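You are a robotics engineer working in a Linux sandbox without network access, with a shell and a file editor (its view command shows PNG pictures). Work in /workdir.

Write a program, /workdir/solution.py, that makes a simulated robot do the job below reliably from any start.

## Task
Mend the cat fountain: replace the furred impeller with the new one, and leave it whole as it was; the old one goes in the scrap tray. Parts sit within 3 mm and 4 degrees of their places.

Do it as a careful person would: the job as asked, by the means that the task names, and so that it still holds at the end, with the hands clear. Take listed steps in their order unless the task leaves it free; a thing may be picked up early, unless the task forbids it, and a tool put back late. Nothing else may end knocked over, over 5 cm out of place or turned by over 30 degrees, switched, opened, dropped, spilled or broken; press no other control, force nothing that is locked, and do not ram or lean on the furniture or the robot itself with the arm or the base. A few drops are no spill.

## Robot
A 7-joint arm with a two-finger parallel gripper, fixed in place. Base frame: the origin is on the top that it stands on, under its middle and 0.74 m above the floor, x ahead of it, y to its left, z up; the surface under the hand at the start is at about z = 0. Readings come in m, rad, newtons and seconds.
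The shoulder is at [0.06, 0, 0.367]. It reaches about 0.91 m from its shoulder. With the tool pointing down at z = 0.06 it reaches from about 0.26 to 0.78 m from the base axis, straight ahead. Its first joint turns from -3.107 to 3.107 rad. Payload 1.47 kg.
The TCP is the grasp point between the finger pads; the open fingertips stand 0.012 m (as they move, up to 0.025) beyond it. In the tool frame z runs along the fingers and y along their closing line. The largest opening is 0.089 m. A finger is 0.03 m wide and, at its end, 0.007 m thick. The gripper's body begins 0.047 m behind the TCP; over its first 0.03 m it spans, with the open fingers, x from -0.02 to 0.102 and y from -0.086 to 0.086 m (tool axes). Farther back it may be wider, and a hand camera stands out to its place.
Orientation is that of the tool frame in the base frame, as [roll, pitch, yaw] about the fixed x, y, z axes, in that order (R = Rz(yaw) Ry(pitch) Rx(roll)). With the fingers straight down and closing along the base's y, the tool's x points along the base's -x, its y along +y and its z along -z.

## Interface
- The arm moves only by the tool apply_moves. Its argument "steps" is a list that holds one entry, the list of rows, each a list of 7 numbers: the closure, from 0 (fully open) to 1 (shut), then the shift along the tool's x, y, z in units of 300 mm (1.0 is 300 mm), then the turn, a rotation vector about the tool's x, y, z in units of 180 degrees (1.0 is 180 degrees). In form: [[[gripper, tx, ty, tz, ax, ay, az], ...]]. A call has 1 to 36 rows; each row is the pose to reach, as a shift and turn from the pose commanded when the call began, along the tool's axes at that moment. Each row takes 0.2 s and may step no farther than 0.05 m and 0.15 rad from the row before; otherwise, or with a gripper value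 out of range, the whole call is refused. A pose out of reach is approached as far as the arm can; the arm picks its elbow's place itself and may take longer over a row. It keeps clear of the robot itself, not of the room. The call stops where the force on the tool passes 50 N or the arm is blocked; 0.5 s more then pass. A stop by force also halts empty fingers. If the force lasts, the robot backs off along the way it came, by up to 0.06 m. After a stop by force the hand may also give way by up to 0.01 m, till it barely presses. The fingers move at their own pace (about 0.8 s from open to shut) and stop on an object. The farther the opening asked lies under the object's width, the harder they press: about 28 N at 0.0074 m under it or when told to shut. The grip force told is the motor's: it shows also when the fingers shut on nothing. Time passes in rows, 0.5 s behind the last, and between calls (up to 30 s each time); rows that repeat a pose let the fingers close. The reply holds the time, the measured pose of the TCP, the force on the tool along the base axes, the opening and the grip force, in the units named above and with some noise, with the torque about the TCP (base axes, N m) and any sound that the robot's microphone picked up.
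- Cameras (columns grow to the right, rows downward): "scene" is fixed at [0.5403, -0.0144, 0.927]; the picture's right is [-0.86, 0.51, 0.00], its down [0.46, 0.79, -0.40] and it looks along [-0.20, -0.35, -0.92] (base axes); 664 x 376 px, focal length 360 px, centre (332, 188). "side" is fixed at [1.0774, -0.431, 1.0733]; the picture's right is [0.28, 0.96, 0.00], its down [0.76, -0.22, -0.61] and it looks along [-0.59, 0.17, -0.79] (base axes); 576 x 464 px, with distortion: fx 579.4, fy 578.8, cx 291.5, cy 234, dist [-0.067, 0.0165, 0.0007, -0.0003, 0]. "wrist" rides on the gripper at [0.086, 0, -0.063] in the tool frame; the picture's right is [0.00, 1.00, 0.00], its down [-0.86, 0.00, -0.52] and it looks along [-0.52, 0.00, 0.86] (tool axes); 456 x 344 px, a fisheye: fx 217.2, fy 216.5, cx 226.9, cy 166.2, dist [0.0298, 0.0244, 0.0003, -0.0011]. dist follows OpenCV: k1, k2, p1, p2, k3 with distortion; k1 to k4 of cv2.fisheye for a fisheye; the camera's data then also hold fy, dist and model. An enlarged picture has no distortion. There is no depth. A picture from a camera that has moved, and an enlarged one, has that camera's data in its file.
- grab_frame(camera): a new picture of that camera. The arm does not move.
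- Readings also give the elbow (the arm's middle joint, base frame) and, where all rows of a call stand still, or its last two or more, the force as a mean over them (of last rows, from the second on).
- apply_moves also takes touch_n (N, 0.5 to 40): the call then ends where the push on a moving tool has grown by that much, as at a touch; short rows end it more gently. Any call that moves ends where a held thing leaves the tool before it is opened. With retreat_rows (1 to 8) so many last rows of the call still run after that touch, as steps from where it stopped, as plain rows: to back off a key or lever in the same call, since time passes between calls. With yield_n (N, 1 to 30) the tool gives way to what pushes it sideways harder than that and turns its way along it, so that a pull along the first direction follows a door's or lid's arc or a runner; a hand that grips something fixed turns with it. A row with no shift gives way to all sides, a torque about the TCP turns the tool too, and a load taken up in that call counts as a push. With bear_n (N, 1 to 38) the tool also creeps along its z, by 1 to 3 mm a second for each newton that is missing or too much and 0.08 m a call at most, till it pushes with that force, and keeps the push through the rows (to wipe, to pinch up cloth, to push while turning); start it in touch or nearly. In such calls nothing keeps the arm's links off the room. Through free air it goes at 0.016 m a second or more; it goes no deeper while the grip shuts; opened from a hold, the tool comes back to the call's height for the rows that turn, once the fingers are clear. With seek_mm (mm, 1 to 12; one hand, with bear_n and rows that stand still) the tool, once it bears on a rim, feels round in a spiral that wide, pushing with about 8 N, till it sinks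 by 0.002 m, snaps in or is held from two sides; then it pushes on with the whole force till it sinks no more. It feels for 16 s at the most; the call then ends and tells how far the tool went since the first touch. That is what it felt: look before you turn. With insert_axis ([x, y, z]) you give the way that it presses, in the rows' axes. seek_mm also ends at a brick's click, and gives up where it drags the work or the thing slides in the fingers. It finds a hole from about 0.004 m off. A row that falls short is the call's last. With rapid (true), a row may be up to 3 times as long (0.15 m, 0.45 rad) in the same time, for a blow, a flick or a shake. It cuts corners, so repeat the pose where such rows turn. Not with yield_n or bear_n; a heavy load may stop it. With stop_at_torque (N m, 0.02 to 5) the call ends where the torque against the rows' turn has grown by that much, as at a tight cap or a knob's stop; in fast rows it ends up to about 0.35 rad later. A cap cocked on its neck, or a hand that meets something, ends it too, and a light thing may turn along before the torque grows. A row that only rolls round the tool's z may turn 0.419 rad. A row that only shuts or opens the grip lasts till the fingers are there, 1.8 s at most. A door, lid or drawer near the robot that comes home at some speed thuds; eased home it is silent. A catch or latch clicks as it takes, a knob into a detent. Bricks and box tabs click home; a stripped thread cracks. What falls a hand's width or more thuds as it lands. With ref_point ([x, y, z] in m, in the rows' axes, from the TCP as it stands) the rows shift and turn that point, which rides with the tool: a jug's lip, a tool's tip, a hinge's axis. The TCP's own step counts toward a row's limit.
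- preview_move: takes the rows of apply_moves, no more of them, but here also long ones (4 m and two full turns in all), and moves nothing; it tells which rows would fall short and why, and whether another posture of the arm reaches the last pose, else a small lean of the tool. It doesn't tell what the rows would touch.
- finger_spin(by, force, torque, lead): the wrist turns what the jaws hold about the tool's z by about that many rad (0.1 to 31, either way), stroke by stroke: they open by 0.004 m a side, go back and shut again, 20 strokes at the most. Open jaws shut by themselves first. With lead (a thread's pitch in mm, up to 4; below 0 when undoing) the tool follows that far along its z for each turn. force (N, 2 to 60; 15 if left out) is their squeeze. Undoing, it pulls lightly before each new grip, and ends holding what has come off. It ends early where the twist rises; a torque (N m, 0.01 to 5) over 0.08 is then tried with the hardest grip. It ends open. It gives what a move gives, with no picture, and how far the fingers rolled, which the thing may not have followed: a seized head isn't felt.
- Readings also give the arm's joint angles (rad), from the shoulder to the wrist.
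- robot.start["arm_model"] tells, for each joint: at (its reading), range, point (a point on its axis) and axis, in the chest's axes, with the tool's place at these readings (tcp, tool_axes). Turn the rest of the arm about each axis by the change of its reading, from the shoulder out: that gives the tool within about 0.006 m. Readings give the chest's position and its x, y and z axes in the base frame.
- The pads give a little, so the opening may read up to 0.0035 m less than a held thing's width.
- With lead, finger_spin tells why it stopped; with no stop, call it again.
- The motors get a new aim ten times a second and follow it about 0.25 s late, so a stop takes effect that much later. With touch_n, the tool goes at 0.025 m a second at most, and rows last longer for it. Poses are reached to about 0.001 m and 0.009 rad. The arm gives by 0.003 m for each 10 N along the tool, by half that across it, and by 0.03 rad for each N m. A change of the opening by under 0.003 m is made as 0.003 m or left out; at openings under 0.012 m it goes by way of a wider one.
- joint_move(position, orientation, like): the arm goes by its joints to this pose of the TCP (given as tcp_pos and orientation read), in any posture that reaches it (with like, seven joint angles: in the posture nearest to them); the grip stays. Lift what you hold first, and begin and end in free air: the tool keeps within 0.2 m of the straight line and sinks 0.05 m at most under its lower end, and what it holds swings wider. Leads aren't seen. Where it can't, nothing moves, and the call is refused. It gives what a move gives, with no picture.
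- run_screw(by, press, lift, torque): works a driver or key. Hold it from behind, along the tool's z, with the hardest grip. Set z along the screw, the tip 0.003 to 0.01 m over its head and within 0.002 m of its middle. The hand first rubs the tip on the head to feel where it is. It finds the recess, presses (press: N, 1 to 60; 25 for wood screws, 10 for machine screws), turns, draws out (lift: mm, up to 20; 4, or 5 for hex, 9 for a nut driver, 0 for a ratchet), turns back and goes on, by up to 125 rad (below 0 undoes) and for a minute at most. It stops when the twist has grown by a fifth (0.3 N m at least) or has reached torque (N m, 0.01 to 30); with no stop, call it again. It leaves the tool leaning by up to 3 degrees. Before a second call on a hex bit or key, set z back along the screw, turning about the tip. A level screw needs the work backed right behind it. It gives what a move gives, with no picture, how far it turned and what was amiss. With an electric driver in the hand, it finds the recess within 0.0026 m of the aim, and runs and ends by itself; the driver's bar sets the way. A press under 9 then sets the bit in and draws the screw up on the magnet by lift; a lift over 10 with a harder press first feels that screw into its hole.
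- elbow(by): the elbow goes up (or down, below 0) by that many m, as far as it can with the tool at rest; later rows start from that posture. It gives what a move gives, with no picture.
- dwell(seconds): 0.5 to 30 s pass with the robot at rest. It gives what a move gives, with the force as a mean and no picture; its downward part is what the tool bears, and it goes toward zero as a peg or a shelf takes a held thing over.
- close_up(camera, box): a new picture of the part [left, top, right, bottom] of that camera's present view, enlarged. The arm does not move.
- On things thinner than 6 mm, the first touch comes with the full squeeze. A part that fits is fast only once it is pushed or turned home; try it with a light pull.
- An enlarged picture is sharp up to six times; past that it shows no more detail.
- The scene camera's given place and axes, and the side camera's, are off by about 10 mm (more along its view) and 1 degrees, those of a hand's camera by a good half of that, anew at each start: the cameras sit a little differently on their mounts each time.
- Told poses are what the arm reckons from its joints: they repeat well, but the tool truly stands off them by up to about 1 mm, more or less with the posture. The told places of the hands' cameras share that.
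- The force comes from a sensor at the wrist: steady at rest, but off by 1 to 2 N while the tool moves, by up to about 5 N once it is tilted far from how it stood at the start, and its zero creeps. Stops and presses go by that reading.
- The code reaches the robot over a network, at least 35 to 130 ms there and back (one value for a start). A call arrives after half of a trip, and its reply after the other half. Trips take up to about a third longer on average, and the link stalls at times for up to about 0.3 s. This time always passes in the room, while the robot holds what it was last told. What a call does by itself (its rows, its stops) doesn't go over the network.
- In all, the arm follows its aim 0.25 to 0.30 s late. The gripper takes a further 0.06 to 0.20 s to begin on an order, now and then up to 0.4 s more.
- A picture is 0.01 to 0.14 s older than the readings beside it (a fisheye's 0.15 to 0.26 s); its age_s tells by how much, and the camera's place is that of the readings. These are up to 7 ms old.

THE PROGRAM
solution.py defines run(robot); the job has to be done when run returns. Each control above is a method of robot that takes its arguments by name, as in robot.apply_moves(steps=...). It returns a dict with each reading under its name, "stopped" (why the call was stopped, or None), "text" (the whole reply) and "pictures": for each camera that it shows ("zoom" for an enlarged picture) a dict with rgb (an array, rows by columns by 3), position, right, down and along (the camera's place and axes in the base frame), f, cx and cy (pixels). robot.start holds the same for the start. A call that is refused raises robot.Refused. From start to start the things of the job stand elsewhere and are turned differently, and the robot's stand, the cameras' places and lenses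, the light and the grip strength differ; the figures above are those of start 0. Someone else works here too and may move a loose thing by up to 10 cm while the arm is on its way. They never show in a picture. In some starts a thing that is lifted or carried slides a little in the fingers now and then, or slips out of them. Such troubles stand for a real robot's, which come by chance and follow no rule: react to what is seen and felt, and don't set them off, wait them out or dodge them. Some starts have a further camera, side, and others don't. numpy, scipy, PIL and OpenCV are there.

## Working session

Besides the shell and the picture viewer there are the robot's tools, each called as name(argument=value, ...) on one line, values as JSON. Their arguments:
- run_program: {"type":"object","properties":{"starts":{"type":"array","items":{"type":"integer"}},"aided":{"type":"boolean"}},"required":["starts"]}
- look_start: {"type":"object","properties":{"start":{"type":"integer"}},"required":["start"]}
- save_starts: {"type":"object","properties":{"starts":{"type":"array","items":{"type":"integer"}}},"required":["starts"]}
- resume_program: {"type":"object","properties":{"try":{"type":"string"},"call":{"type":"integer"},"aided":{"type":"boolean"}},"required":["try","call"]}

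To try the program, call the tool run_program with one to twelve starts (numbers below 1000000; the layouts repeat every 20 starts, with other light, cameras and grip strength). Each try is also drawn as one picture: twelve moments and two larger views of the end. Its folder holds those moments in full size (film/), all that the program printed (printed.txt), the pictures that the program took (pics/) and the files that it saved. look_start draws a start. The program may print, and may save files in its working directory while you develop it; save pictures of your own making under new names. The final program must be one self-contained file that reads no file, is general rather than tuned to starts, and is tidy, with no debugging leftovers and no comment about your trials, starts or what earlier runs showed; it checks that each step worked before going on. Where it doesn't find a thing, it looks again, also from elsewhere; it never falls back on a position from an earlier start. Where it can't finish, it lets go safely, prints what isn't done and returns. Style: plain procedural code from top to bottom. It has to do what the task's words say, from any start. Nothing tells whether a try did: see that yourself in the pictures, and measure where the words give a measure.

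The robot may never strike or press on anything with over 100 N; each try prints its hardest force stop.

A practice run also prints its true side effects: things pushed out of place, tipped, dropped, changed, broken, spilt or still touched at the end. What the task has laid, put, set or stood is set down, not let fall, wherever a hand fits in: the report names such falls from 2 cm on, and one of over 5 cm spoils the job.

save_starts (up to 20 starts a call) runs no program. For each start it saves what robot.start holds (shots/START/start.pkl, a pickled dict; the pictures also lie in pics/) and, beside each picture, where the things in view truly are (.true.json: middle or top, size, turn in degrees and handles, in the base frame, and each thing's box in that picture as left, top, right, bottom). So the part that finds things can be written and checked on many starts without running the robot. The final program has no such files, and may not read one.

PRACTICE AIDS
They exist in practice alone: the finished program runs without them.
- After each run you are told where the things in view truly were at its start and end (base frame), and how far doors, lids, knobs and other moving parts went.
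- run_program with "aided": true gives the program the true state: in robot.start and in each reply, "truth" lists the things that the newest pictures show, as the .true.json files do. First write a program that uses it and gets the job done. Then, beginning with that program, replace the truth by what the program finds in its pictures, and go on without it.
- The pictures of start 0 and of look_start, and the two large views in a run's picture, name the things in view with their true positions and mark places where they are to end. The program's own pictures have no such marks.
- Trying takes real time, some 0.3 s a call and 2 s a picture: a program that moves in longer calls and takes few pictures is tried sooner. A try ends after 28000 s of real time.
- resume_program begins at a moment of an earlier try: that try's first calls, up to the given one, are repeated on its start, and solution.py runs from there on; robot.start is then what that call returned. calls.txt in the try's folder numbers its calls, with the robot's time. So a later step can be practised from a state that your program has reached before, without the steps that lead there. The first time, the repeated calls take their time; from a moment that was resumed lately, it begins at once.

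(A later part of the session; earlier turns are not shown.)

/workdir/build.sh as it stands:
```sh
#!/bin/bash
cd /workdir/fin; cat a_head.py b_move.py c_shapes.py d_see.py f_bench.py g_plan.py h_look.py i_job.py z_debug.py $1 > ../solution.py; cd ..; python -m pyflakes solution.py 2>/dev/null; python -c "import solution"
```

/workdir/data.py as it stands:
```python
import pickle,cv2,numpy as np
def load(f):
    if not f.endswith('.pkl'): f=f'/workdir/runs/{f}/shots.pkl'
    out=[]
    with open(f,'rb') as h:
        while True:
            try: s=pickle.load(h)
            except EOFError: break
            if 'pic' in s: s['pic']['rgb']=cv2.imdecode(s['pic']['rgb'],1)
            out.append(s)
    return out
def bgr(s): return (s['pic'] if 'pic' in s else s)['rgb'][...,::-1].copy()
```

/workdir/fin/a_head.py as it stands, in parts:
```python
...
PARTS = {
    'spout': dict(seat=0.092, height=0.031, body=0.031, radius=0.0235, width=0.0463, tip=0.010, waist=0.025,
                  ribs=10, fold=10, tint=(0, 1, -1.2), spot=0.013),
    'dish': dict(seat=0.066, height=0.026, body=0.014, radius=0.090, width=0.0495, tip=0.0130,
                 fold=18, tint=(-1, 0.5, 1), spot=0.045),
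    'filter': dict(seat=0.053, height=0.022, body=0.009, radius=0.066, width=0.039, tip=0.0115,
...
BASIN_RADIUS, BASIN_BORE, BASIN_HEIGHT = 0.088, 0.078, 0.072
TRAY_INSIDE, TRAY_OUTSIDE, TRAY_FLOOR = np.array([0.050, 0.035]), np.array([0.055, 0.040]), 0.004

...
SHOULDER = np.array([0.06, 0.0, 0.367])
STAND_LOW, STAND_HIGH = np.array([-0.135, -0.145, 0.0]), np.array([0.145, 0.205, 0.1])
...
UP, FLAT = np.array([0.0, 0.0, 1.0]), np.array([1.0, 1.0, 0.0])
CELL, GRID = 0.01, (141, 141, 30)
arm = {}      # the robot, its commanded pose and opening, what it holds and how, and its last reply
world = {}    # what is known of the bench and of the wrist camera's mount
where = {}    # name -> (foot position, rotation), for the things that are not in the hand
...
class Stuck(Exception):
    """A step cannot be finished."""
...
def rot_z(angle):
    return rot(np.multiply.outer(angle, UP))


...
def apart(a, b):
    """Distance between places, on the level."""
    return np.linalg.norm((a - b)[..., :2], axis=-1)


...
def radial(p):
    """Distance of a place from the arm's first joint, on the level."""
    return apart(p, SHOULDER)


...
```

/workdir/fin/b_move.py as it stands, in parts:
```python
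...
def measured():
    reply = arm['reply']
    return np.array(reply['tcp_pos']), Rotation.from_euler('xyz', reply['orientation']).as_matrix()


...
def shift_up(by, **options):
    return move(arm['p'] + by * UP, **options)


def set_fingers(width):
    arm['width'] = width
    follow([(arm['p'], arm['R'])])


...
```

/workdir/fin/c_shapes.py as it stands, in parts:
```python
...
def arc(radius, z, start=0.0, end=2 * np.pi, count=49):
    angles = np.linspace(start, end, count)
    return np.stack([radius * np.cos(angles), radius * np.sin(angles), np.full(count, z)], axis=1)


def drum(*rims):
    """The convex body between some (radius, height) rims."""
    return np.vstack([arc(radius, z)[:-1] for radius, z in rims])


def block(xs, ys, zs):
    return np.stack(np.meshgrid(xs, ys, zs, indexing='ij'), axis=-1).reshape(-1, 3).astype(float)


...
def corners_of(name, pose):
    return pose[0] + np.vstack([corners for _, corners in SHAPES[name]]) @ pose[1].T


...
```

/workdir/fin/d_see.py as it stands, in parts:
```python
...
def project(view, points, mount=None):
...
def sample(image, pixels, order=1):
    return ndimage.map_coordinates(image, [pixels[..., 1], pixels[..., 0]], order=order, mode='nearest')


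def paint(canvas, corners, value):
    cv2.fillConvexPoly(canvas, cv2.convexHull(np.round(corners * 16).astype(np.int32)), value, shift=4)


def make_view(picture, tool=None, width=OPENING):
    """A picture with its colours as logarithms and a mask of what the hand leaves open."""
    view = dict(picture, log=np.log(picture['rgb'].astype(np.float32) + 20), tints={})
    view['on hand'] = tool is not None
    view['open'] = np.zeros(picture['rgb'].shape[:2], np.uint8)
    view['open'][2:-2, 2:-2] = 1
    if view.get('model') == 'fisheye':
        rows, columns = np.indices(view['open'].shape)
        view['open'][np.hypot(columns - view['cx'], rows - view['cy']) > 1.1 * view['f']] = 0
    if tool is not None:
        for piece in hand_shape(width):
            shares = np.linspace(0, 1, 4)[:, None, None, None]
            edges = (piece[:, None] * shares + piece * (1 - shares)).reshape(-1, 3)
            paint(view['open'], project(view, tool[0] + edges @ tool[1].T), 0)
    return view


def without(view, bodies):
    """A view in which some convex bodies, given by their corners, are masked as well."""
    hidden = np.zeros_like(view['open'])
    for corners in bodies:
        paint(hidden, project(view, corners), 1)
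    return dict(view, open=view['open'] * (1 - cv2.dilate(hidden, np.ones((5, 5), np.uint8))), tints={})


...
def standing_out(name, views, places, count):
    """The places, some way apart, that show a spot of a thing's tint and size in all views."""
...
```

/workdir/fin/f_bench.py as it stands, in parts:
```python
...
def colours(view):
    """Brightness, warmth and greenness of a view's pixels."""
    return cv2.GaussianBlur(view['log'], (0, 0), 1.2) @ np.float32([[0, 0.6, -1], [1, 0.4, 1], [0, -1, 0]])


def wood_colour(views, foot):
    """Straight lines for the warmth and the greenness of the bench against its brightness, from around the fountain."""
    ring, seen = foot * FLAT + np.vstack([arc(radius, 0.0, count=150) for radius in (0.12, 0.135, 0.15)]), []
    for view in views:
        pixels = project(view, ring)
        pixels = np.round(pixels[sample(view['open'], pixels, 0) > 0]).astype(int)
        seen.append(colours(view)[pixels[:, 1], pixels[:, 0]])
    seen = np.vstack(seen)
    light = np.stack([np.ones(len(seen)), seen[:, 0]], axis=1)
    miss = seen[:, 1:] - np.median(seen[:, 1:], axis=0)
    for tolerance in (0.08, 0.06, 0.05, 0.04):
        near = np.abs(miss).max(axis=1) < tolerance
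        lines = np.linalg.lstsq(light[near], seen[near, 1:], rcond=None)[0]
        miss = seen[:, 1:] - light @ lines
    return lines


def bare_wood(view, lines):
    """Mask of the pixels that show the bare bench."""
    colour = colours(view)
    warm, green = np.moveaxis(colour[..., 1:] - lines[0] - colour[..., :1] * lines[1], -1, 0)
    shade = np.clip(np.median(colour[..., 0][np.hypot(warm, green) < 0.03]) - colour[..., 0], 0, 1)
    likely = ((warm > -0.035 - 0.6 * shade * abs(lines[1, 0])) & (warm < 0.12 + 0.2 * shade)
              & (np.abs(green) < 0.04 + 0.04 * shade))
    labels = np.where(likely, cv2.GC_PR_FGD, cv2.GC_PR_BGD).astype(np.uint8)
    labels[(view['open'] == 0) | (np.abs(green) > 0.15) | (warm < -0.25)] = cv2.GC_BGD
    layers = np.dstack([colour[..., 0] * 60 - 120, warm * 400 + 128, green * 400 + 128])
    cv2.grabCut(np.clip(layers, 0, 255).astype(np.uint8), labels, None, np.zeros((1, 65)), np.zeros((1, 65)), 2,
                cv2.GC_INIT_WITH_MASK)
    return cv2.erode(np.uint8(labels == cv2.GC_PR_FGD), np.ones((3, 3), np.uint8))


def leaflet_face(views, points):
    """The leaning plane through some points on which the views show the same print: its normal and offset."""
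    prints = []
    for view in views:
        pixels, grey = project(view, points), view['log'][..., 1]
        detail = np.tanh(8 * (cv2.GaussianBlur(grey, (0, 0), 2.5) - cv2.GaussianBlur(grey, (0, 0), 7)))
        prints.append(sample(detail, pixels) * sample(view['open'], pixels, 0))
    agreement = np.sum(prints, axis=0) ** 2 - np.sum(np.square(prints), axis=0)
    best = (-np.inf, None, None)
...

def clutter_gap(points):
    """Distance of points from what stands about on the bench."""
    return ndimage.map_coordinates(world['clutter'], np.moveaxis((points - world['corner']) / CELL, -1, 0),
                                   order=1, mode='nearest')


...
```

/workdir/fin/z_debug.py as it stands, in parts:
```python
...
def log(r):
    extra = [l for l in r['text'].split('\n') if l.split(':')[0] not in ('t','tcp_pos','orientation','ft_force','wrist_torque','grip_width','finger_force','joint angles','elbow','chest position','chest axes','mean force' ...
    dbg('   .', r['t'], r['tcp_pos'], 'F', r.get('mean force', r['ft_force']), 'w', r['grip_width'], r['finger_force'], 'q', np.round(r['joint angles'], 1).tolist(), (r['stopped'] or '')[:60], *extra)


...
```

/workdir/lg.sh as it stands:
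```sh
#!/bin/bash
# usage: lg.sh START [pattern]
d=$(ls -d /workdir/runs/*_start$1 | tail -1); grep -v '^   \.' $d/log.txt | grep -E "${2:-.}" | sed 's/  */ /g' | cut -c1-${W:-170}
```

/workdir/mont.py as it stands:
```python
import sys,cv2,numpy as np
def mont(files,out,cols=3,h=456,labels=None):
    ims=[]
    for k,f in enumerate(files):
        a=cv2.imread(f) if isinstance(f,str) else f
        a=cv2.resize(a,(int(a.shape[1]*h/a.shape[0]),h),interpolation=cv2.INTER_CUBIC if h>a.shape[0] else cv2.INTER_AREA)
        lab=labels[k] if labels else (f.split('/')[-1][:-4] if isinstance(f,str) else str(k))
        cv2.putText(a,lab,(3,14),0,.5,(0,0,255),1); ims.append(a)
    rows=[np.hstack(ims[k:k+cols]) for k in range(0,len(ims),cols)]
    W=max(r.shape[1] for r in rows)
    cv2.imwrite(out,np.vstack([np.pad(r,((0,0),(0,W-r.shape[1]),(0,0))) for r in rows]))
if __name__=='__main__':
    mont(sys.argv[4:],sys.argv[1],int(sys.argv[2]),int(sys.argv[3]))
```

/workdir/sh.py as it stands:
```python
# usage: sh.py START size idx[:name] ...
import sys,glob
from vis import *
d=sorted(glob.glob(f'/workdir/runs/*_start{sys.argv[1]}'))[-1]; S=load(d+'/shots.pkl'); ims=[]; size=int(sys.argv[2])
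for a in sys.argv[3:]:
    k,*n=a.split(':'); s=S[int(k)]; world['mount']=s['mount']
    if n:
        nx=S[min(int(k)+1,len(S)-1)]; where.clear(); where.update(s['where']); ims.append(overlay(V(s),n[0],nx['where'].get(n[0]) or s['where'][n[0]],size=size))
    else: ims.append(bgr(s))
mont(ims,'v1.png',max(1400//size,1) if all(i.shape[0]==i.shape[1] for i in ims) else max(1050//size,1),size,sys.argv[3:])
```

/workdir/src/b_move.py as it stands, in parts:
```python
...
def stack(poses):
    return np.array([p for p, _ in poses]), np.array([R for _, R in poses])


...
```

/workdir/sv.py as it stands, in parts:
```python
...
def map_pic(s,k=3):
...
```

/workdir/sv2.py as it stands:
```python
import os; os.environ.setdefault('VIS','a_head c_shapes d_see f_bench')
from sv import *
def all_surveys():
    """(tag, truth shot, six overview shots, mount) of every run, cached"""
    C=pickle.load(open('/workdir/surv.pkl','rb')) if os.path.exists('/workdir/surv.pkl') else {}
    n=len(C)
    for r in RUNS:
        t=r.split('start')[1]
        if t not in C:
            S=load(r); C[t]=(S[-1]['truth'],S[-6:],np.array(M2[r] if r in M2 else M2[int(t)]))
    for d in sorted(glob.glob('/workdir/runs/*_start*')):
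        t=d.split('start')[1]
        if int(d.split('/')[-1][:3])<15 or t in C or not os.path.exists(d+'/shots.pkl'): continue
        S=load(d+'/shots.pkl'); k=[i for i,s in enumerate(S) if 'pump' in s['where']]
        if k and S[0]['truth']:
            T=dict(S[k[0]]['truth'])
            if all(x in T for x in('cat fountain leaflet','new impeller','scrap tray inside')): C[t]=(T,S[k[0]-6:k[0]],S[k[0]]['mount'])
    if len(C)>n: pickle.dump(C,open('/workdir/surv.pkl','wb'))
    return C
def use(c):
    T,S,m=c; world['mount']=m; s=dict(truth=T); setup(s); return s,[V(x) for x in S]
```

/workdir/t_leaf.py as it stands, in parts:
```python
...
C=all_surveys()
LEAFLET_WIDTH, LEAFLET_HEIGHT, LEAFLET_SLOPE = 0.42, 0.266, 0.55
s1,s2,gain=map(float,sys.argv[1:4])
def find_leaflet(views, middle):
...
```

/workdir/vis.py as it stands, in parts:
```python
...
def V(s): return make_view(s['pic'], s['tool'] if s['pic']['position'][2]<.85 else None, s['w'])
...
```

```bash
cd /workdir && cat > ed.py <<'E'
def sub(f,a,b):
    s=open('/workdir/fin/'+f).read(); assert s.count(a)>=1,(f,a); open('/workdir/fin/'+f,'w').write(s.replace(a,b))
def between(f,a,b,new):
    s=open('/workdir/fin/'+f).read(); i=s.index(a); j=s.index(b,i) if b else len(s); open('/workdir/fin/'+f,'w').write(s[:i]+new+s[j:])
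E
python - <<'E'
from ed import *
sub('a_head.py',"TRAY_INSIDE, TRAY_OUTSIDE","LEAFLET_WIDTH, LEAFLET_HEIGHT, LEAFLET_SLOPE = 0.42, 0.266, 0.55\nTRAY_INSIDE, TRAY_OUTSIDE")
sub('d_see.py',"""> 1.1 * view['f']] = 0
""","""> 1.1 * view['f']] = 0
        view['open'][rows > view['cy'] + 0.64 * view['f']] = 0
""")
between('f_bench.py','def wood_colour(','def clutter_gap(','''def wood_colour(views, foot):
    """The bench around the fountain: lines for its warmth and greenness by brightness, and whether it glares."""
    ring, seen = foot * FLAT + np.vstack([arc(radius, 0.0, count=150) for radius in (0.12, 0.135, 0.15, 0.17)]), []
    for view in views:
        pixels = project(view, ring)
        pixels = np.round(pixels[sample(view['open'], pixels, 0) > 0]).astype(int)
        seen.append(np.dstack([colours(view), glaring(view)])[pixels[:, 1], pixels[:, 0]])
    seen = np.vstack(seen)
    glares, seen = seen[:, 3].mean() > 0.03, seen[seen[:, 3] == 0, :3]
    light = np.stack([np.ones(len(seen)), seen[:, 0]], axis=1)
    miss = seen[:, 1:] - np.median(seen[:, 1:], axis=0)
    for tolerance in (0.08, 0.06, 0.05, 0.04):
        near = np.abs(miss).max(axis=1) < tolerance
        lines = np.linalg.lstsq(light[near], seen[near, 1:], rcond=None)[0]
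        miss = seen[:, 1:] - light @ lines
    return lines, glares


def bare_wood(view, lines, glares):
    """Mask of the pixels that show the bare bench."""
    colour = colours(view)
    warm, green = np.moveaxis(colour[..., 1:] - lines[0] - colour[..., :1] * lines[1], -1, 0)
    if glares:
        glare = glaring(view) & (warm < 0.1)
        warm, green = warm * ~glare, green * ~glare
    shade = np.clip(np.median(colour[..., 0][np.hypot(warm, green) < 0.03]) - colour[..., 0], 0, 1)
    likely = ((warm > -0.035 - 0.6 * shade * abs(lines[1, 0])) & (warm < 0.12 + 0.2 * shade)
              & (np.abs(green) < 0.04 + 0.04 * shade))
    labels = np.where(likely, cv2.GC_PR_FGD, cv2.GC_PR_BGD).astype(np.uint8)
    labels[(view['open'] == 0) | (np.abs(green) > 0.15) | (warm < -0.25)] = cv2.GC_BGD
    layers = np.dstack([colour[..., 0] * 60 - 120, warm * 400 + 128, green * 400 + 128])
    cv2.grabCut(np.clip(layers, 0, 255).astype(np.uint8), labels, None, np.zeros((1, 65)), np.zeros((1, 65)), 2,
                cv2.GC_INIT_WITH_MASK)
    return cv2.erode(np.uint8(labels == cv2.GC_PR_FGD), np.ones((3, 3), np.uint8))


def find_leaflet(views, foot):
    """The pose of the leaflet's lower edge: where a leaning board of its size shows the same print in all views."""
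    points, prints = block(*[np.arange(-0.55, 0.55, 0.007)] * 2, np.arange(0.025, 0.25, 0.007)), []
    for view in views:
        grey = view['log'][..., 1]
        detail = np.tanh(15 * (cv2.GaussianBlur(grey, (0, 0), 1.2) - cv2.GaussianBlur(grey, (0, 0), 2.4)))
        prints.append(sample(detail * cv2.erode(view['open'], np.ones((7, 7))), project(view, foot + points), 0))
    agreement = np.sum(prints, axis=0) ** 2 - np.sum(np.square(prints), axis=0)
    strong = (np.abs(agreement) > 1) & (radial(foot + points) > 0.2)
    points, agreement = points[strong], np.sign(agreement[strong]) * np.abs(agreement[strong]) ** 0.5
    best, step = (0.2, None), 0.005
    for R in rot_z(np.arange(0, 2 * np.pi, 0.015)):
        x, y, z = (points @ R).T
        row, column = np.round(np.array([x + z * LEAFLET_SLOPE, y]) / step).astype(int) + 200
        votes = np.bincount(row * 400 + column, agreement, 400 ** 2).reshape(400, 400)[:185]
        sharp = np.tanh((cv2.blur(votes, (3, 3)) - cv2.blur(votes, (3, 11))) / 8)
        score = cv2.blur(sharp, (round(LEAFLET_WIDTH / step) + 3, 1))
        if score.max() > best[0]:
            row, column = np.unravel_index(score.argmax(), score.shape)
            best = score.max(), (foot + R @ [(row - 200) * step, (column - 200) * step, 0], R)
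    if best[1] is None:
        raise Stuck('the leaflet was not found')
    return best[1]


def map_bench(views):
    """Map the bench top, and the clutter on it: a place is free where some view shows bare wood through it."""
    foot = where['pump'][0]
    corner = (foot - CELL * (np.array(GRID) // 2)) * FLAT
    cells = corner + CELL * np.moveaxis(np.indices(GRID), 0, -1)
    known = [foot + drum((BASIN_RADIUS + 0.005, 0), (BASIN_RADIUS + 0.005, 0.08)),
             block(*zip(STAND_LOW - 0.01, STAND_HIGH + 0.01)), SHOULDER * FLAT + drum((0.08, 0), (0.08, 0.35)),
             *(corners_of(name, pose) for name, pose in where.items())]
    edge, R = find_leaflet([without(view, known) for view in views], foot)
    face = np.array([[-z * LEAFLET_SLOPE, y, z] for z in (0, LEAFLET_HEIGHT)
                     for y in np.linspace(-1, 1, 9) * (LEAFLET_WIDTH / 2 + 0.005)])
    views = [without(view, [edge + face @ R.T]) for view in views]
    wood, pixels = wood_colour(views, foot), [project(view, cells) for view in views]
    free = sum(sample(bare_wood(view, *wood), at, 0) for view, at in zip(views, pixels)) > 0
    patches, _ = ndimage.label(ndimage.binary_opening(free[..., 0]))
    top = np.zeros(GRID[:2], np.uint8)
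    paint(top, np.argwhere(patches == 1 + np.bincount(patches.ravel())[1:].argmax())[:, ::-1], 1)
    inland = ndimage.distance_transform_edt(top) * CELL

    # Things stand where they hide the bench top from two views or more; they block the room under them.
    seen, hiding = np.zeros(GRID, int), np.zeros(GRID, int)
    for view, at in zip(views, pixels):
        shown, eye = sample(without(view, known)['open'], at, 0), view['position']
        behind = eye + (cells - eye) * (eye[2] / (eye[2] - cells[..., 2:]))
        seen += shown
        hiding += shown * (sample(inland, (behind - corner)[..., 1::-1] / CELL, 0) > 0.015)
    solid = ndimage.binary_opening(~free & (hiding > 1), np.ones((2, 2, 2)))
    pieces, _ = ndimage.label(
        ~free & (seen > 0) & (ndimage.distance_transform_edt(~solid.any(axis=2)) * CELL < 0.04)[..., None])
    blocked = np.isin(pieces, pieces[..., :10][solid[..., :10]])
    blocked = np.logical_or.accumulate(blocked[..., ::-1], axis=2)[..., ::-1] | (radial(cells) < 0.08)

    # The leaflet leans back towards the wall, which runs along the bench's edge and has a sill.
    x, y, z = np.moveaxis((cells - edge) @ R, -1, 0)
    blocked |= (x + z * LEAFLET_SLOPE < 0.006) & (x > -0.24) & (np.abs(y) < LEAFLET_WIDTH / 2 + 0.012)
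    blocked = np.pad(blocked, ((0, 0), (0, 0), (0, 8))) | ((inland < 0.06) & (x[..., 0] < 0))[..., None]
    distance = ndimage.distance_transform_edt(~blocked) - ndimage.distance_transform_edt(blocked)
    world.update(corner=corner, inland=inland, clutter=(distance - np.sign(distance) / 2) * CELL)


''')
sub('f_bench.py',"def wood_colour(",'''def glaring(view):
    return cv2.blur(view['rgb'][..., :2], (3, 3)).min(axis=2) > 240


def wood_colour(''')
E
cat > t_map.py <<'E'
from sv2 import *
import sys,time
C=all_surveys(); ims=[]; maps=pickle.load(open('maps.pkl','rb')) if sys.argv[1:] else {}; T=sys.argv[1:] or list(C)
for t in T:
    s,W=use(C[t]); t0=time.time(); map_bench(W); ims.append(map_pic(s,2)); maps[t]=dict(world)
pickle.dump(maps,open('maps.pkl','wb')); print(time.time()-t0)
mont(ims,'v1.png',8,180,T)
E
python t_map.py
```

```text
2.7186198234558105
```

View /workdir/v1.png

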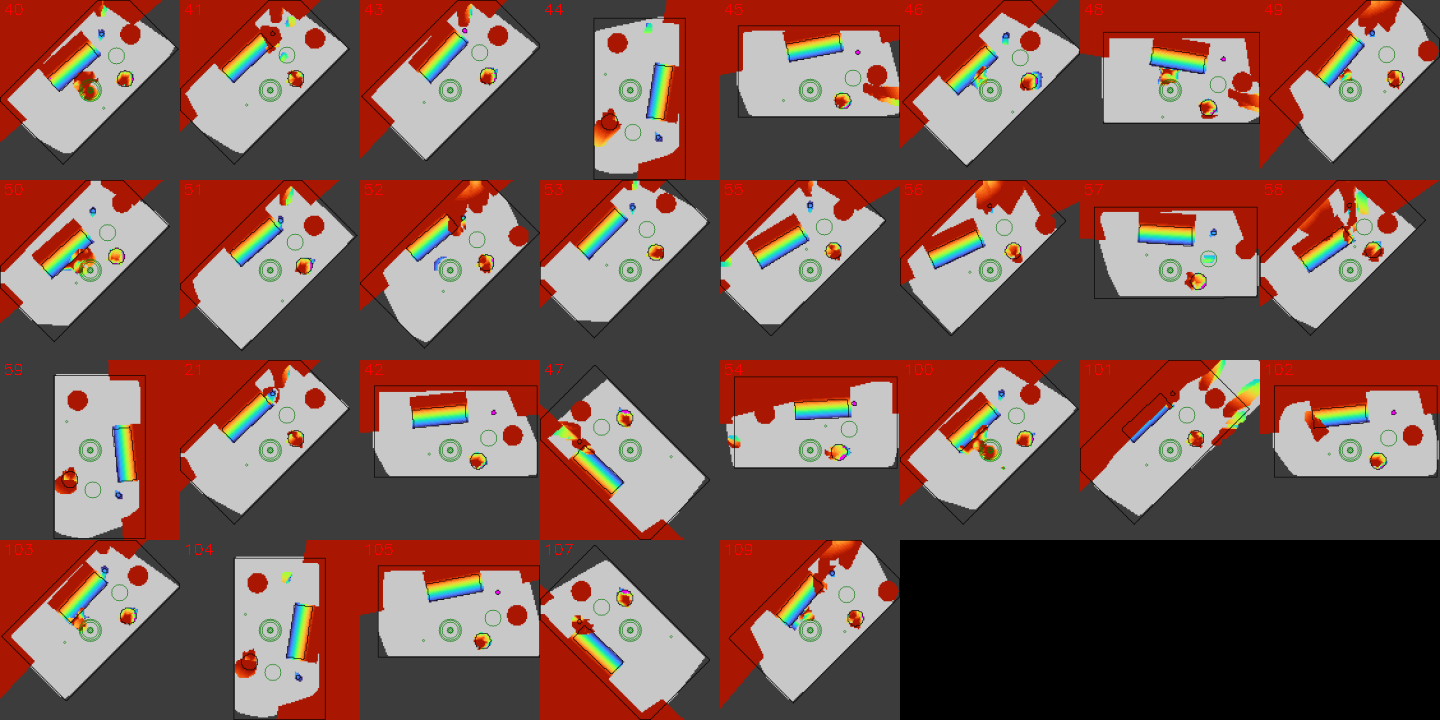

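```bash
cd /workdir && python - <<'E'
from ed import *
between('f_bench.py',"    views = [without(view, [edge + face","    patches, _ =","""    x, y, z = np.moveaxis((cells - edge) @ R, -1, 0)
    ahead, beside = x + z * LEAFLET_SLOPE, np.abs(y) - LEAFLET_WIDTH / 2
    masked, free = [without(view, [edge + face @ R.T]) for view in views], np.zeros(GRID, bool)
    wood, pixels = wood_colour(masked, foot), [project(view, cells) for view in views]
    for view, rest, at in zip(views, masked, pixels):
        free |= sample(bare_wood(rest, *wood), at, 0) > 0
        free |= (sample(view['open'] - rest['open'], at, 0) > 0) & (ahead > 0)
""")
sub('f_bench.py',"    for view, at in zip(views, pixels):\n        shown, eye","    for view, at in zip(masked, pixels):\n        shown, eye")
sub('f_bench.py',"""    blocked = np.isin(pieces, pieces[..., :10][solid[..., :10]])
""","""    blocked = np.isin(pieces, pieces[..., :10][solid[..., :10]])
""")
sub('f_bench.py',"""    solid = ndimage.binary_opening(~free & (hiding > 1), np.ones((2, 2, 2)))
""","""    solid = ndimage.binary_opening(~free & (hiding > 1) & ((beside > 0.04) | (ahead > 0.07)), np.ones((2, 2, 2)))
""")
sub('f_bench.py',"""    x, y, z = np.moveaxis((cells - edge) @ R, -1, 0)
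    blocked |= (x + z * LEAFLET_SLOPE < 0.006) & (x > -0.24) & (np.abs(y) < LEAFLET_WIDTH / 2 + 0.012)
""","""    blocked |= (ahead < 0.006) & (x > -0.24) & (beside < 0.012)
""")
sub('f_bench.py',"some view shows bare wood through it","some view shows wood or leaflet through it")
E
python t_map.py
```

```text
2.8262779712677
```

View /workdir/v1.png

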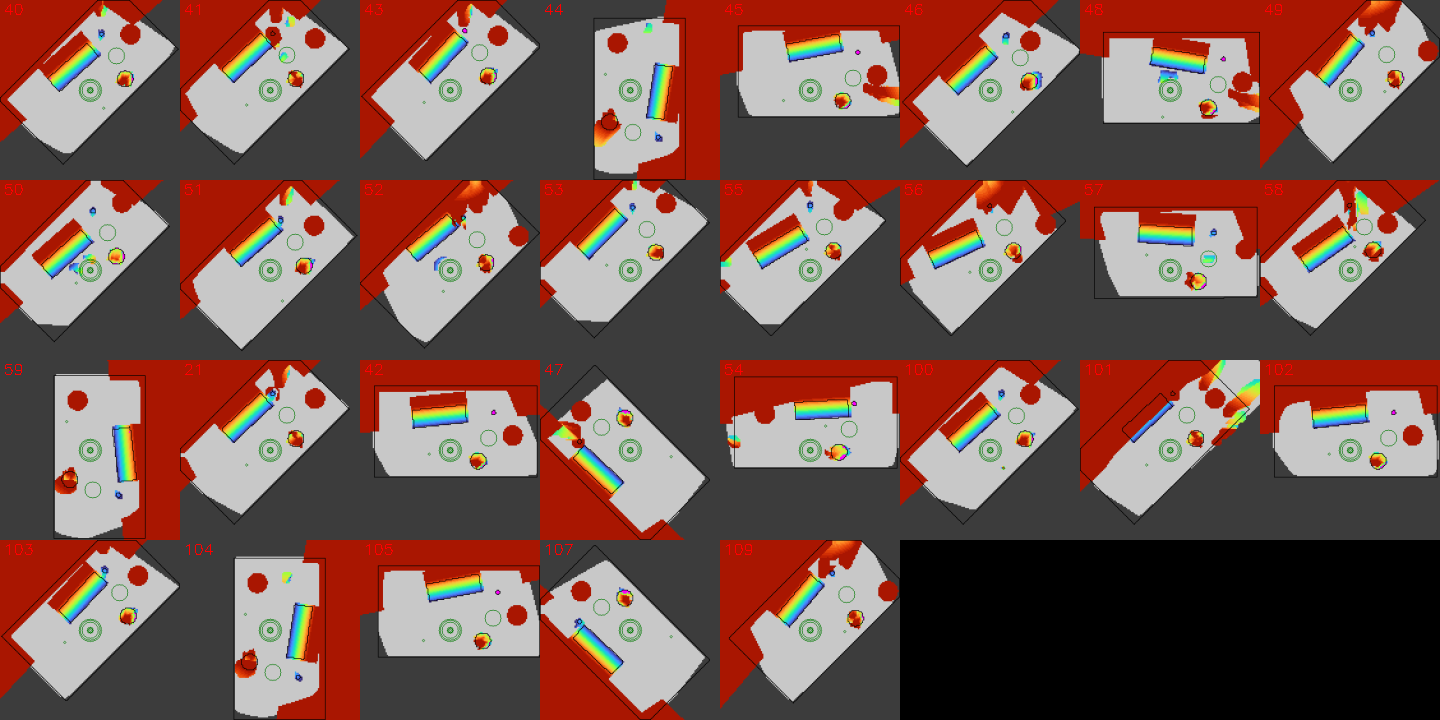

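```bash
cd /workdir && sed -n '/191.6 #29/,/212.1 #30/p' runs/016_start100/log.txt | sed 's/  */ /g; s/q \[[^]]*\]//' | cut -c1-200; python sh.py 100 330 29 30 31 32 33 34
```

```text
[191.6 #29] confirm carrier sup 0.92 moved [ 0.4 -0.1 -0.1] ERR [-0.4 -0.7 -0.1] yaw -0 tilt 0/0
 . 192.9 [0.4976, -0.32, 0.0866] F [0.37, 0.04, 0.64] w 0.0276 27.3  
 . 196.5 [0.4972, -0.3193, 0.1577] F [-0.5, -0.2, -1.0] w 0.0276 26.0  
[196.5 #29] travel level 0.161 short 0.000
 . 197.4 [0.4978, -0.3202, 0.1616] F [0.0, 0.4, -0.4] w 0.0276 27.1  
 . 199.2 [0.3372, -0.2201, 0.1606] F [0.2, 0.1, -0.7] w 0.0276 26.7  
 . 203.7 [0.3373, -0.2202, 0.0724] F [-0.52, 0.33, 2.79] w 0.0272 26.7  stopped in row 5: the force on the tool changed by as much a
[203.7 #29] AGAIN carrier bench the arm did not get through
[203.7 #29] travel level 0.071 short 0.000
 . 205.2 [0.3372, -0.2202, 0.0723] F [0.33, -0.06, 3.1] w 0.0272 27.2  
[205.2 #30] in hand carrier sup 0.45 slid [0. 0. 0.] [0. 0. 0.] ERR [-0.7 0.2 13.7] yaw 2 tilt 0/0
 . 207.2 [0.3373, -0.2203, 0.0723] F [-1.66, 1.46, 9.88] w 0.0272 27.1  
 . 208.5 [0.3397, -0.2211, 0.0733] F [-1.26, 1.0, 9.11] w 0.0283 23.2  
 . 209.7 [0.3363, -0.2189, 0.067] F [-0.1, 0.2, -0.52] w 0.0283 26.8  
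 . 210.6 [0.3362, -0.2191, 0.0607] F [0.5, -0.3, 1.4] w 0.0279 26.8  
 . 212.1 [0.3367, -0.2194, 0.0576] F [0.2, -0.6, 0.3] w 0.0279 27.0  stopped in row 5: the force on the tool changed by as much a
[212.1 #30] SET carrier bench -0.0010
```

View /workdir/v1.png

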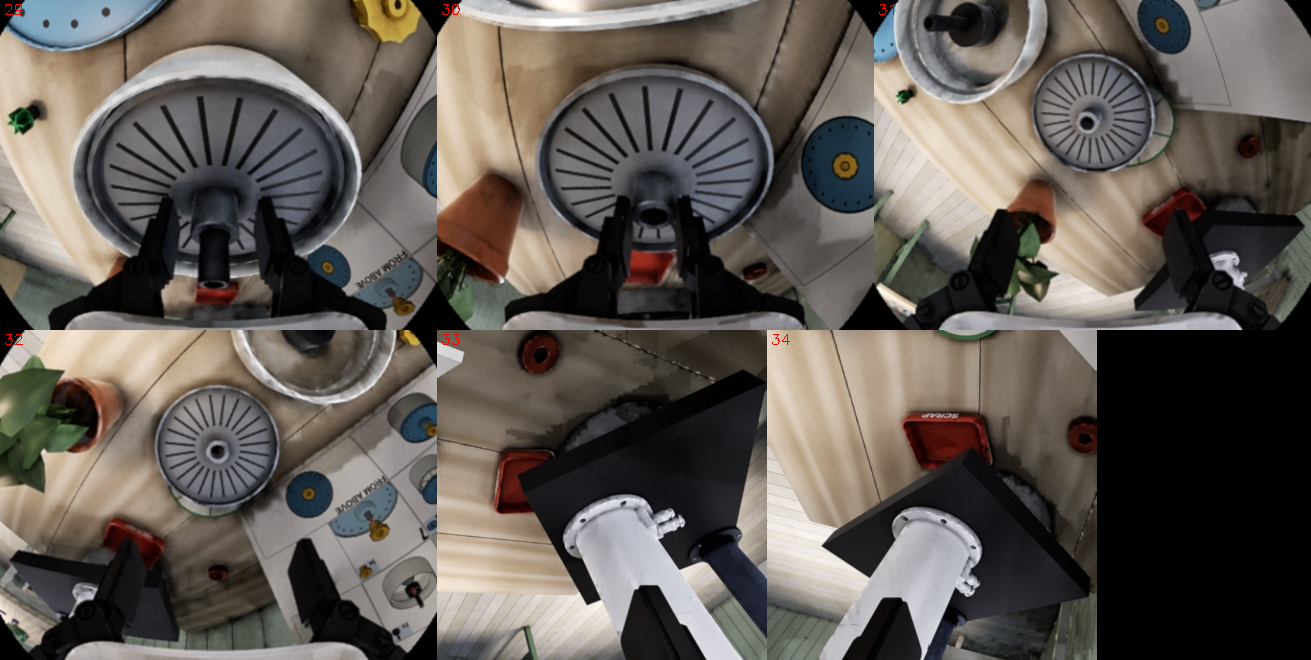

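```bash
cd /workdir && cat > moves.py <<'E'
import sys,glob
from data import *
for st in sys.argv[1:]:
    d=sorted(glob.glob(f'/workdir/runs/*_start{st}'))[-1]; S=load(d+'/shots.pkl'); last={}; held=set()
    for k,s in enumerate(S):
        if s['held']: last.pop(s['held'],None)
        for n in s['seen']:
            t=s['truth'][n]
            if 'centre' not in t or n==s['held']: continue
            c=np.array(t['centre'])
            if n in last and np.linalg.norm(c-last[n][0])>.012: print(st,n,'#%d..%d'%(last[n][1],k),'t %.0f'%s['t'],last[n][0].round(3),'->',c.round(3),'yaw',last[n][2],t['yaw'],'tilt',t.get('tilt'),'held',s['held'])
            last[n]=c,k,t['yaw']
E
python moves.py 100 102 103 104 105 107 109 | head -20; python -c "
from data import *
S=load('runs/016_start100/shots.pkl'); print(S[30]['truth']['filter'], S[30]['truth']['carrier'],S[30]['seen'])"; for s in 102 103 104 105 107 109; do ./lg.sh $s "SEEK|PUSH|search|SET.*seat" | cut -c1-90 | tr '\n' ';' | sed 's/\[[0-9.]* #[0-9]*\]//g; s/ERR[^;]*//g'; echo; done
```

```text
100 filter #30..31 t 225 [ 0.337 -0.218  0.011] -> [ 0.276 -0.211  0.011] yaw 35.0 59.0 tilt 0 held None
100 scrap tray #30..31 t 225 [ 0.226 -0.113  0.011] -> [ 0.142 -0.06   0.011] yaw 135.0 59.0 tilt 0 held None
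{'name': 'carbon filter', 'centre': [0.337, -0.218, 0.011], 'size': [0.132, 0.132, 0.022], 'yaw': 35.0, 'tilt': 0, 'foot_top_z': [0.0, 0.022]} {'name': 'filter carrier', 'centre': [0.336, -0.219, 0.037], 'size': [0.162, 0.162, 0.03], 'yaw': 73.0, 'tilt': 0, 'foot_top_z': [0.022, 0.052]} ['basin', 'new impeller', 'carrier', 'filter', 'dish', 'spout', 'cover', 'scrap tray inside', 'scrap tray', 'jade cutting', 'cat fountain leaflet', 'cedar ring']
 search tray [ 0.077 -0.186 0.011] best 0.85 ; search new impeller [ 0.202 -0.656 0.014] best 0.95 ; SET new impeller seat 0.0012; SET cover seat 0.0016; SET carrier seat 0.0001; SET filter seat 0.0000; SET dish seat -0.0002; PUSH from 0.0159; SEEK from 0.0150; SET spout seat 0.0020;
 search tray [ 0.199 -0.152 0.011] best 0.87 ; search new impeller [ 0.579 -0.577 0.014] best 0.74 ; SET new impeller seat 0.0016; PUSH from 0.0026; SET cover seat 0.0025; SET carrier seat 0.0007; SET filter seat -0.0000; SET dish seat 0.0006; PUSH from 0.0136; PUSH from 0.0029; SET spout seat 0.0006;
 search tray [0.763 0.121 0.011] best 0.80 ; search new impeller [0.558 0.276 0.038] best 0.20 ; search new impeller [0.513 0.276 0.05 ] best 0.21 ; search new impeller [0.358 0.311 0.05 ] best 0.30 ; search new impeller [ 0.313 -0.084 0.038] best 0.64 ; PUSH from 0.0024; SET new impeller seat 0.0024; SET cover seat 0.0007; PUSH from 0.0556; SET carrier seat -0.0004; SET filter seat -0.0008; PUSH from 0.0161; SET dish seat -0.0003; PUSH from 0.0138; SEEK from 0.0116; SET spout seat -0.0003;
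 search tray [ 0.081 -0.19 0.011] best 0.76 ; search new impeller [ 0.256 -0.73 0.026] best 0.82 ; PUSH from 0.0040; SET new impeller seat 0.0039; SET cover seat 0.0012; SET carrier seat 0.0008; SET filter seat -0.0000; SET dish seat 0.0002; SET spout seat 0.0015;
 search tray [0.183 0.154 0.011] best 0.77 ; search new impeller [0.413 0.699 0.014] best 0.62 ; search new impeller [0.413 0.684 0.038] best 0.88 ; SET new impeller seat 0.0004; SET cover seat 0.0010; SET carrier seat 0.0002; SET filter seat -0.0007; SET dish seat -0.0005; PUSH from 0.0148; SEEK from 0.0143; SET spout seat 0.0007;
 search tray [ 0.098 -0.33 0.011] best 0.90 ; search new impeller [ 0.378 -0.34 0.014] best 0.95 ; PUSH from 0.0026; SET new impeller seat 0.0026; SET cover seat 0.0018; SET carrier seat 0.0001; SET filter seat -0.0007; SET dish seat -0.0003; PUSH from 0.0131; PUSH from 0.0030; SET spout seat 0.0001;
```

```bash
cd /workdir && sed -n '/212.1 #30/,/#31\]/p' runs/016_start100/log.txt | sed 's/  */ /g' | cut -c1-200; ls runs/016_start100 runs/016_start100/film; grep -n -i "heard" runs/016_start100/log.txt | cut -c1-20,130-250| head
```

```text
[212.1 #30] SET carrier bench -0.0010
 . 213.3 [0.3367, -0.2193, 0.0575] F [-0.12, -0.26, 0.36] w 0.0432 0.0 q [-0.1, 0.4, -0.4, 2.5, 0.5, 0.4, -0.4] 
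 . 214.3 [0.3383, -0.2204, 0.0873] F [0.0, 0.0, 0.2] w 0.0432 0.0 q [-0.1, 0.3, -0.5, 2.6, 0.3, 0.5, -0.3] 
 . 215.5 [0.3387, -0.2207, 0.0882] F [-0.07, -0.05, 0.34] w 0.0432 0.0 q [-0.1, 0.3, -0.5, 2.6, 0.3, 0.5, -0.3] 
 . 216.9 [0.3387, -0.2201, 0.1881] F [-0.1, -0.2, 0.0] w 0.0432 0.0 q [0.0, -0.1, -0.7, 2.5, -0.1, 0.8, 0.0] 
 . 219.3 [0.3391, -0.2201, 0.41] F [0.0, 0.0, 0.2] w 0.0432 0.0 q [-0.0, -0.4, -0.5, 2.1, -0.2, 1.5, 0.1] 
 . 220.3 [0.3391, -0.22, 0.4095] F [-0.3, 0.0, 0.3] w 0.0432 0.0 q [0.0, -0.4, -0.6, 2.1, -0.2, 1.5, 0.0] 
 . 222.2 [0.383, -0.2346, 0.4104] F [0.18, -0.42, 0.5] w 0.0432 0.0 q [-0.1, -0.6, -0.5, 2.4, -0.3, 1.0, 0.3] 
[222.2 #30] travel level 0.210 short 0.000
 . 224.6 [0.3341, -0.217, 0.2104] F [0.27, 0.04, 0.07] w 0.0884 0.0 q [-0.2, -0.2, -0.5, 2.6, -0.2, 0.7, 0.8] 
[224.6 #31] travel level 0.210 short 0.000
runs/016_start100:
calls.txt
film
film.png
log.txt
pics
printed.txt
shots.pkl
solution.py
world.pkl

runs/016_start100/film:
00_0s.png
01_40s.png
02_97s.png
03_122s.png
04_175s.png
05_245s.png
06_351s.png
07_501s.png
08_698s.png
09_816s.png
10_959s.png
11_1114s.png
```

```bash
cd /workdir && grep -n -E " 21[0-9]\.[0-9]| 22[0-5]\.[0-9]" runs/016_start100/calls.txt | cut -c1-120 | head -14; head -3 runs/016_start100/calls.txt | cut -c1-200; cat > fin/zz_probe.py <<'E'


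def run(robot):
    arm.update(robot=robot, reply=robot.start, width=0.015, held=None)
    arm['p'], arm['R'] = measured()
    def show():
        r = robot.grab_frame(camera='scene')
        print(r['t'], [(t['name'][:8], t['centre'], t.get('tilt')) for t in r['truth'] if t['name'] in ('carbon filter', 'filter carrier', 'scrap tray')])
    show(); set_fingers(0.043); show(); shift_up(0.03); show(); shift_up(0.1); show(); shift_up(0.1); show(); shift_up(0.12); show()
    for k in range(3):
        robot.dwell(seconds=2); show()
E
./build.sh zz_probe.py | grep -v redefinition
```

```text
125:125 210.6 s apply_moves
126:126 212.1 s apply_moves
127:127 213.3 s apply_moves
128:128 214.3 s apply_moves
129:129 215.5 s apply_moves
130:130 216.9 s apply_moves
131:131 219.3 s apply_moves
132:132 220.3 s apply_moves
133:133 222.2 s apply_moves
134:134 224.6 s apply_moves
135:135 224.7 s grab_frame
1 1.2 s apply_moves
2 2.2 s apply_moves
3 3.6 s apply_moves
```

resume_program(try="016_start100", call=126, aided=true)

```text
start 100: the program crashed; ended at 212 s after 1 calls; force stops 0; side effects: cf tray is still touched; picture: runs/017_start100/film.png
truly, at the start (base frame, m): fountain basin middle [0.496, -0.318, 0.036], turned 74.0 degrees; new impeller middle [0.636, -0.213, 0.014], turned 44.0 degrees; drinking dish middle [0.496, -0.318, 0.079], turned 74.0 degrees; flower spout middle [0.496, -0.318, 0.108], turned 74.0 degrees; scrap tray inside top [0.226, -0.113, 0.004], turned -45.0 degrees; jade cutting middle [0.41, -0.043, 0.094], turned -27.0 degrees; scrap tray middle [0.226, -0.113, 0.011], turned 135.0 degrees; cat fountain leaflet middle [0.297, -0.47, 0.133], turned 132.0 degrees
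truly, at the end (base frame, m): fountain basin middle [0.496, -0.318, 0.036], turned 74.0 degrees; new impeller middle [0.636, -0.213, 0.014], turned 44.0 degrees; filter carrier middle [0.336, -0.22, 0.031], turned 53.0 degrees; carbon filter middle [0.276, -0.211, 0.011], turned 59.0 degrees; drinking dish middle [0.697, -0.357, 0.013], turned 80.0 degrees; flower spout middle [0.537, -0.477, 0.016], turned 81.0 degrees; pump cover middle [0.496, -0.318, 0.064], turned 74.0 degrees; scrap tray inside top [0.142, -0.06, 0.004], turned -121.0 degrees; jade cutting middle [0.41, -0.043, 0.094], turned -27.0 degrees; cat fountain leaflet middle [0.296, -0.472, 0.133], turned 132.0 degrees; scrap tray middle [0.142, -0.06, 0.011], turned 59.0 degrees; cedar ring middle [0.057, -0.226, 0.008], turned -136.0 degrees
Traceback (most recent call last):
  File "solution.py", line 1445, in run
    show(); set_fingers(0.043); show(); shift_up(0.03); show(); shift_up(0.1); show(); shift_up(0.1); show(); shift_up(0.12); show()
    ~~~~^^
  File "solution.py", line 1444, in show
    print(r['t'], [(t['name'][:8], t['centre'], t.get('tilt')) for t in r['truth'] if t['name'] in ('carbon filter', 'filter carrier', 'scrap tray')])
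          ~^^^^^
KeyError: 't'
```

```bash
cd /workdir && cat > t1.py <<'E'
from vis import *
import glob
ims=[]
for st in (102,103,104,105,107,109):
    d='runs/016_start%d'%st; S=load(d+'/shots.pkl'); L=open(d+'/log.txt').read().split('\n')
    k=max(i for i,s in enumerate(S) if s['held']=='spout'); s=S[k]; T=s['truth']
    c=lambda n:np.array(T[n]['centre'])
    print(st,'spout-cover',((c('spout')-c('cover'))*1000).round(1),'dish-cover',((c('dish')-c('cover'))*1000).round(1),[l.split('sup')[1][:60] for l in L if '#%d]'%k in l and 'sup' in l])
    ims.append(cv2.resize(bgr(s)[40:230,130:330],None,fx=2,fy=2,interpolation=cv2.INTER_CUBIC))
mont(ims,'v1.png',3,380)
E
python t1.py; grep -h -A2 "SEEK" runs/016_start10{2,4,7}/log.txt | grep -o "the tool went.*\]"
```

```text
102 spout-cover [-1.  0. 73.] dish-cover [-1.  0. 15.] [' 0.80 slid [-0.3  0.1 -0.8] [ 0.4 -1.9  0.7] ERR [-0.6 0.2 0', ' 0.99 moved [-0.  -0.2 -0.1] ERR [-0.5 -0.2 -0.1] yaw 1 tilt']
103 spout-cover [ 0. -2. 71.] dish-cover [ 0. -1. 15.] [' 0.86 slid [-0.1 -0.4 -0.3] [ 0.1  0.1 -0.3] ERR [-1.0 0.8 0', ' 0.99 moved [-0.1 -0.   0. ] ERR [-0.9 0.2 0.0] yaw 0 tilt 0']
104 spout-cover [ 2.  3. 72.] dish-cover [ 2.  0. 15.] [' 0.90 slid [ 0.1 -1.4  1.6] [-0.1 -0.1 -4.5] ERR [-2.6 0.9 -', ' 0.98 moved [-0.  -0.1 -0.2] ERR [-1.3 1.6 -0.2] yaw -0 tilt']
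105 spout-cover [ 0.  0. 65.] dish-cover [-1. -1. 15.] [' 0.94 slid [ 0.3 -0.9  5. ] [-0.1  0.4  1.8] ERR [1.1 -0.1 1', ' 0.98 moved [ 0.  -0.1 -0. ] ERR [1.1 0.5 -0.0] yaw 0 tilt 0']
107 spout-cover [ 1.  1. 71.] dish-cover [ 0.  1. 15.] [' 0.78 slid [-0.1  0.4  0.8] [-0.2  0.6 -0.9] ERR [-0.9 -2.8 ', ' 0.99 moved [-0.1  0.  -0.2] ERR [0.2 -2.1 -0.2] yaw -0 tilt']
109 spout-cover [ 0. -2. 72.] dish-cover [ 0. -1. 15.] [' 0.90 slid [-0.2  0.3  0.2] [-0.  -0.  -0.3] ERR [-0.4 1.0 0', ' 0.98 moved [-0.1 -0.  -0.2] ERR [-0.5 0.2 -0.2] yaw 1 tilt ']
the tool went since the first touch: [0.0, 0.0008, -0.0139]
the tool went since the first touch: [-0.0071, -0.0035, -0.0005]
the tool went since the first touch: [-0.0005, -0.0009, -0.0131]
```

View /workdir/v1.png

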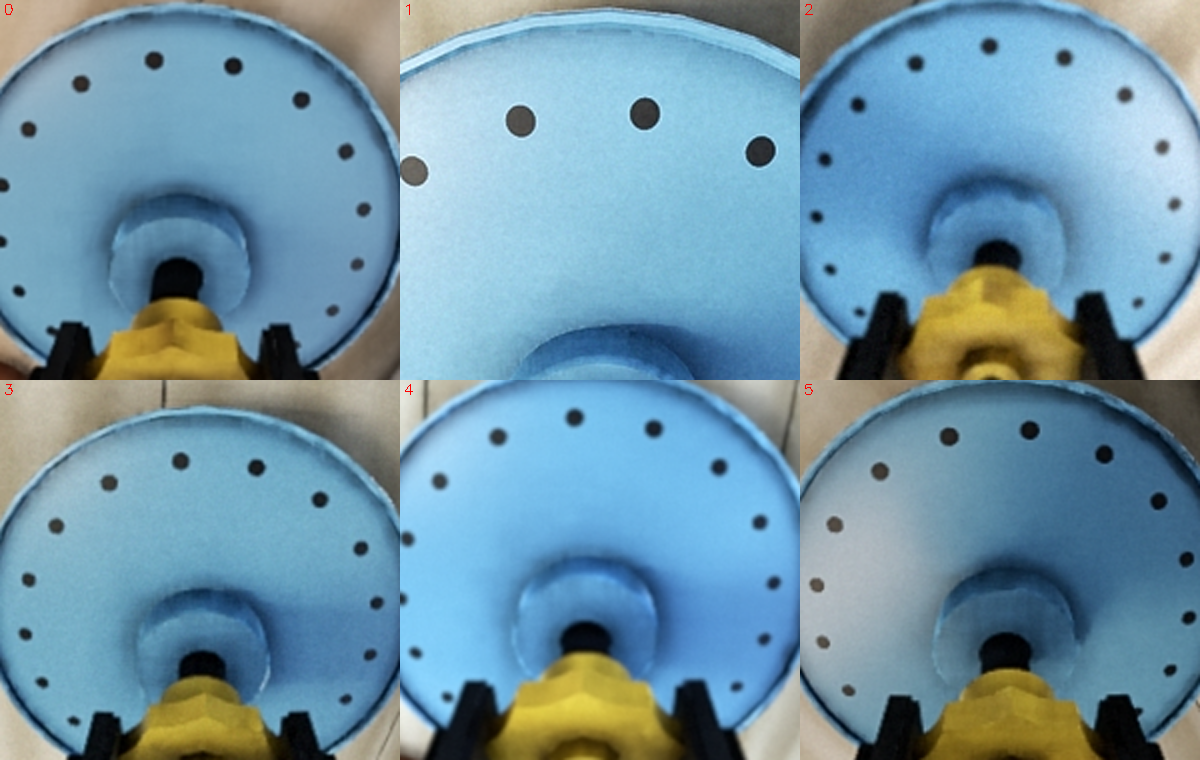

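```bash
cd /workdir && cat > t1.py <<'E'
import os; os.environ['VIS']='a_head c_shapes d_see f_bench'
from vis import *
d='runs/016_start100'; S=load(d+'/shots.pkl'); world.update(pickle.load(open(d+'/world.pkl','rb')))
known=[block(*zip(STAND_LOW - 0.01, STAND_HIGH + 0.01)), SHOULDER * FLAT + drum((0.08, 0), (0.08, 0.35))]
for name,tints in (('carrier',[(-.8,-.4,.2),(-1.2,0,.7),(-1.5,0,1.2)]),('filter',[(-1.2,1.2,-.2)]),('spout',[(0,1,-1.2)]),('dish',[(-1,.5,1)])):
  for ks in ((31,32),range(41,47)):
    for tint in tints:
        PARTS[name]['tint']=tint; s=S[ks[0]]; where.update(s['where']); c=np.array(s['truth'][name]['centre'])
        W=[without(V(S[k]),known) for k in ks]
        st=np.arange(-.4,.4,.005); P=block(.4+st,-.25+st,PARTS[name]['height']/2+np.arange(0,.1,.012))
        P=P[(sample(world['inland'],(P-world['corner'])[:,1::-1]/CELL,0)>0)&(clutter_gap(P)>0)&(radial(P)>.2)]
        print(name,ks[0],tint,[(int(apart(m,c)*1000),int((m-c)[2]*1000)) for m in standing_out(name,W,P,5)])
E
python t1.py
```

```text
carrier 31 (-0.8, -0.4, 0.2) [(218, -2), (260, 70), (168, 82), (335, -2), (337, 70)]
carrier 31 (-1.2, 0, 0.7) [(218, 9), (46, 34), (245, 82), (294, -14), (318, 22)]
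carrier 31 (-1.5, 0, 1.2) [(21, 58), (226, 9), (79, -14), (162, 82), (115, 70)]
carrier 41 (-0.8, -0.4, 0.2) [(183, 22), (228, 82), (89, 22), (287, 9), (374, 82)]
carrier 41 (-1.2, 0, 0.7) [(385, -2), (338, 82), (66, -14), (279, 34), (182, 34)]
carrier 41 (-1.5, 0, 1.2) [(385, -2), (338, 82), (438, -14), (290, 46), (27, -2)]
filter 31 (-1.2, 1.2, -0.2) [(129, 48), (262, 24), (351, 24), (296, 60), (231, 48)]
filter 41 (-1.2, 1.2, -0.2) [(334, 48), (144, 48), (483, 0), (469, 84), (242, 0)]
spout 31 (0, 1, -1.2) [(516, 0), (530, 95), (372, 0), (385, 95), (454, 59)]
spout 41 (0, 1, -1.2) [(3, 0), (12, 35), (270, 0), (271, 0), (325, 11)]
dish 31 (-1, 0.5, 1) [(432, 96), (295, 96), (227, 72), (241, 12), (695, 72)]
dish 41 (-1, 0.5, 1) [(21, 24), (81, 0), (76, 96), (100, 0), (308, 24)]
```

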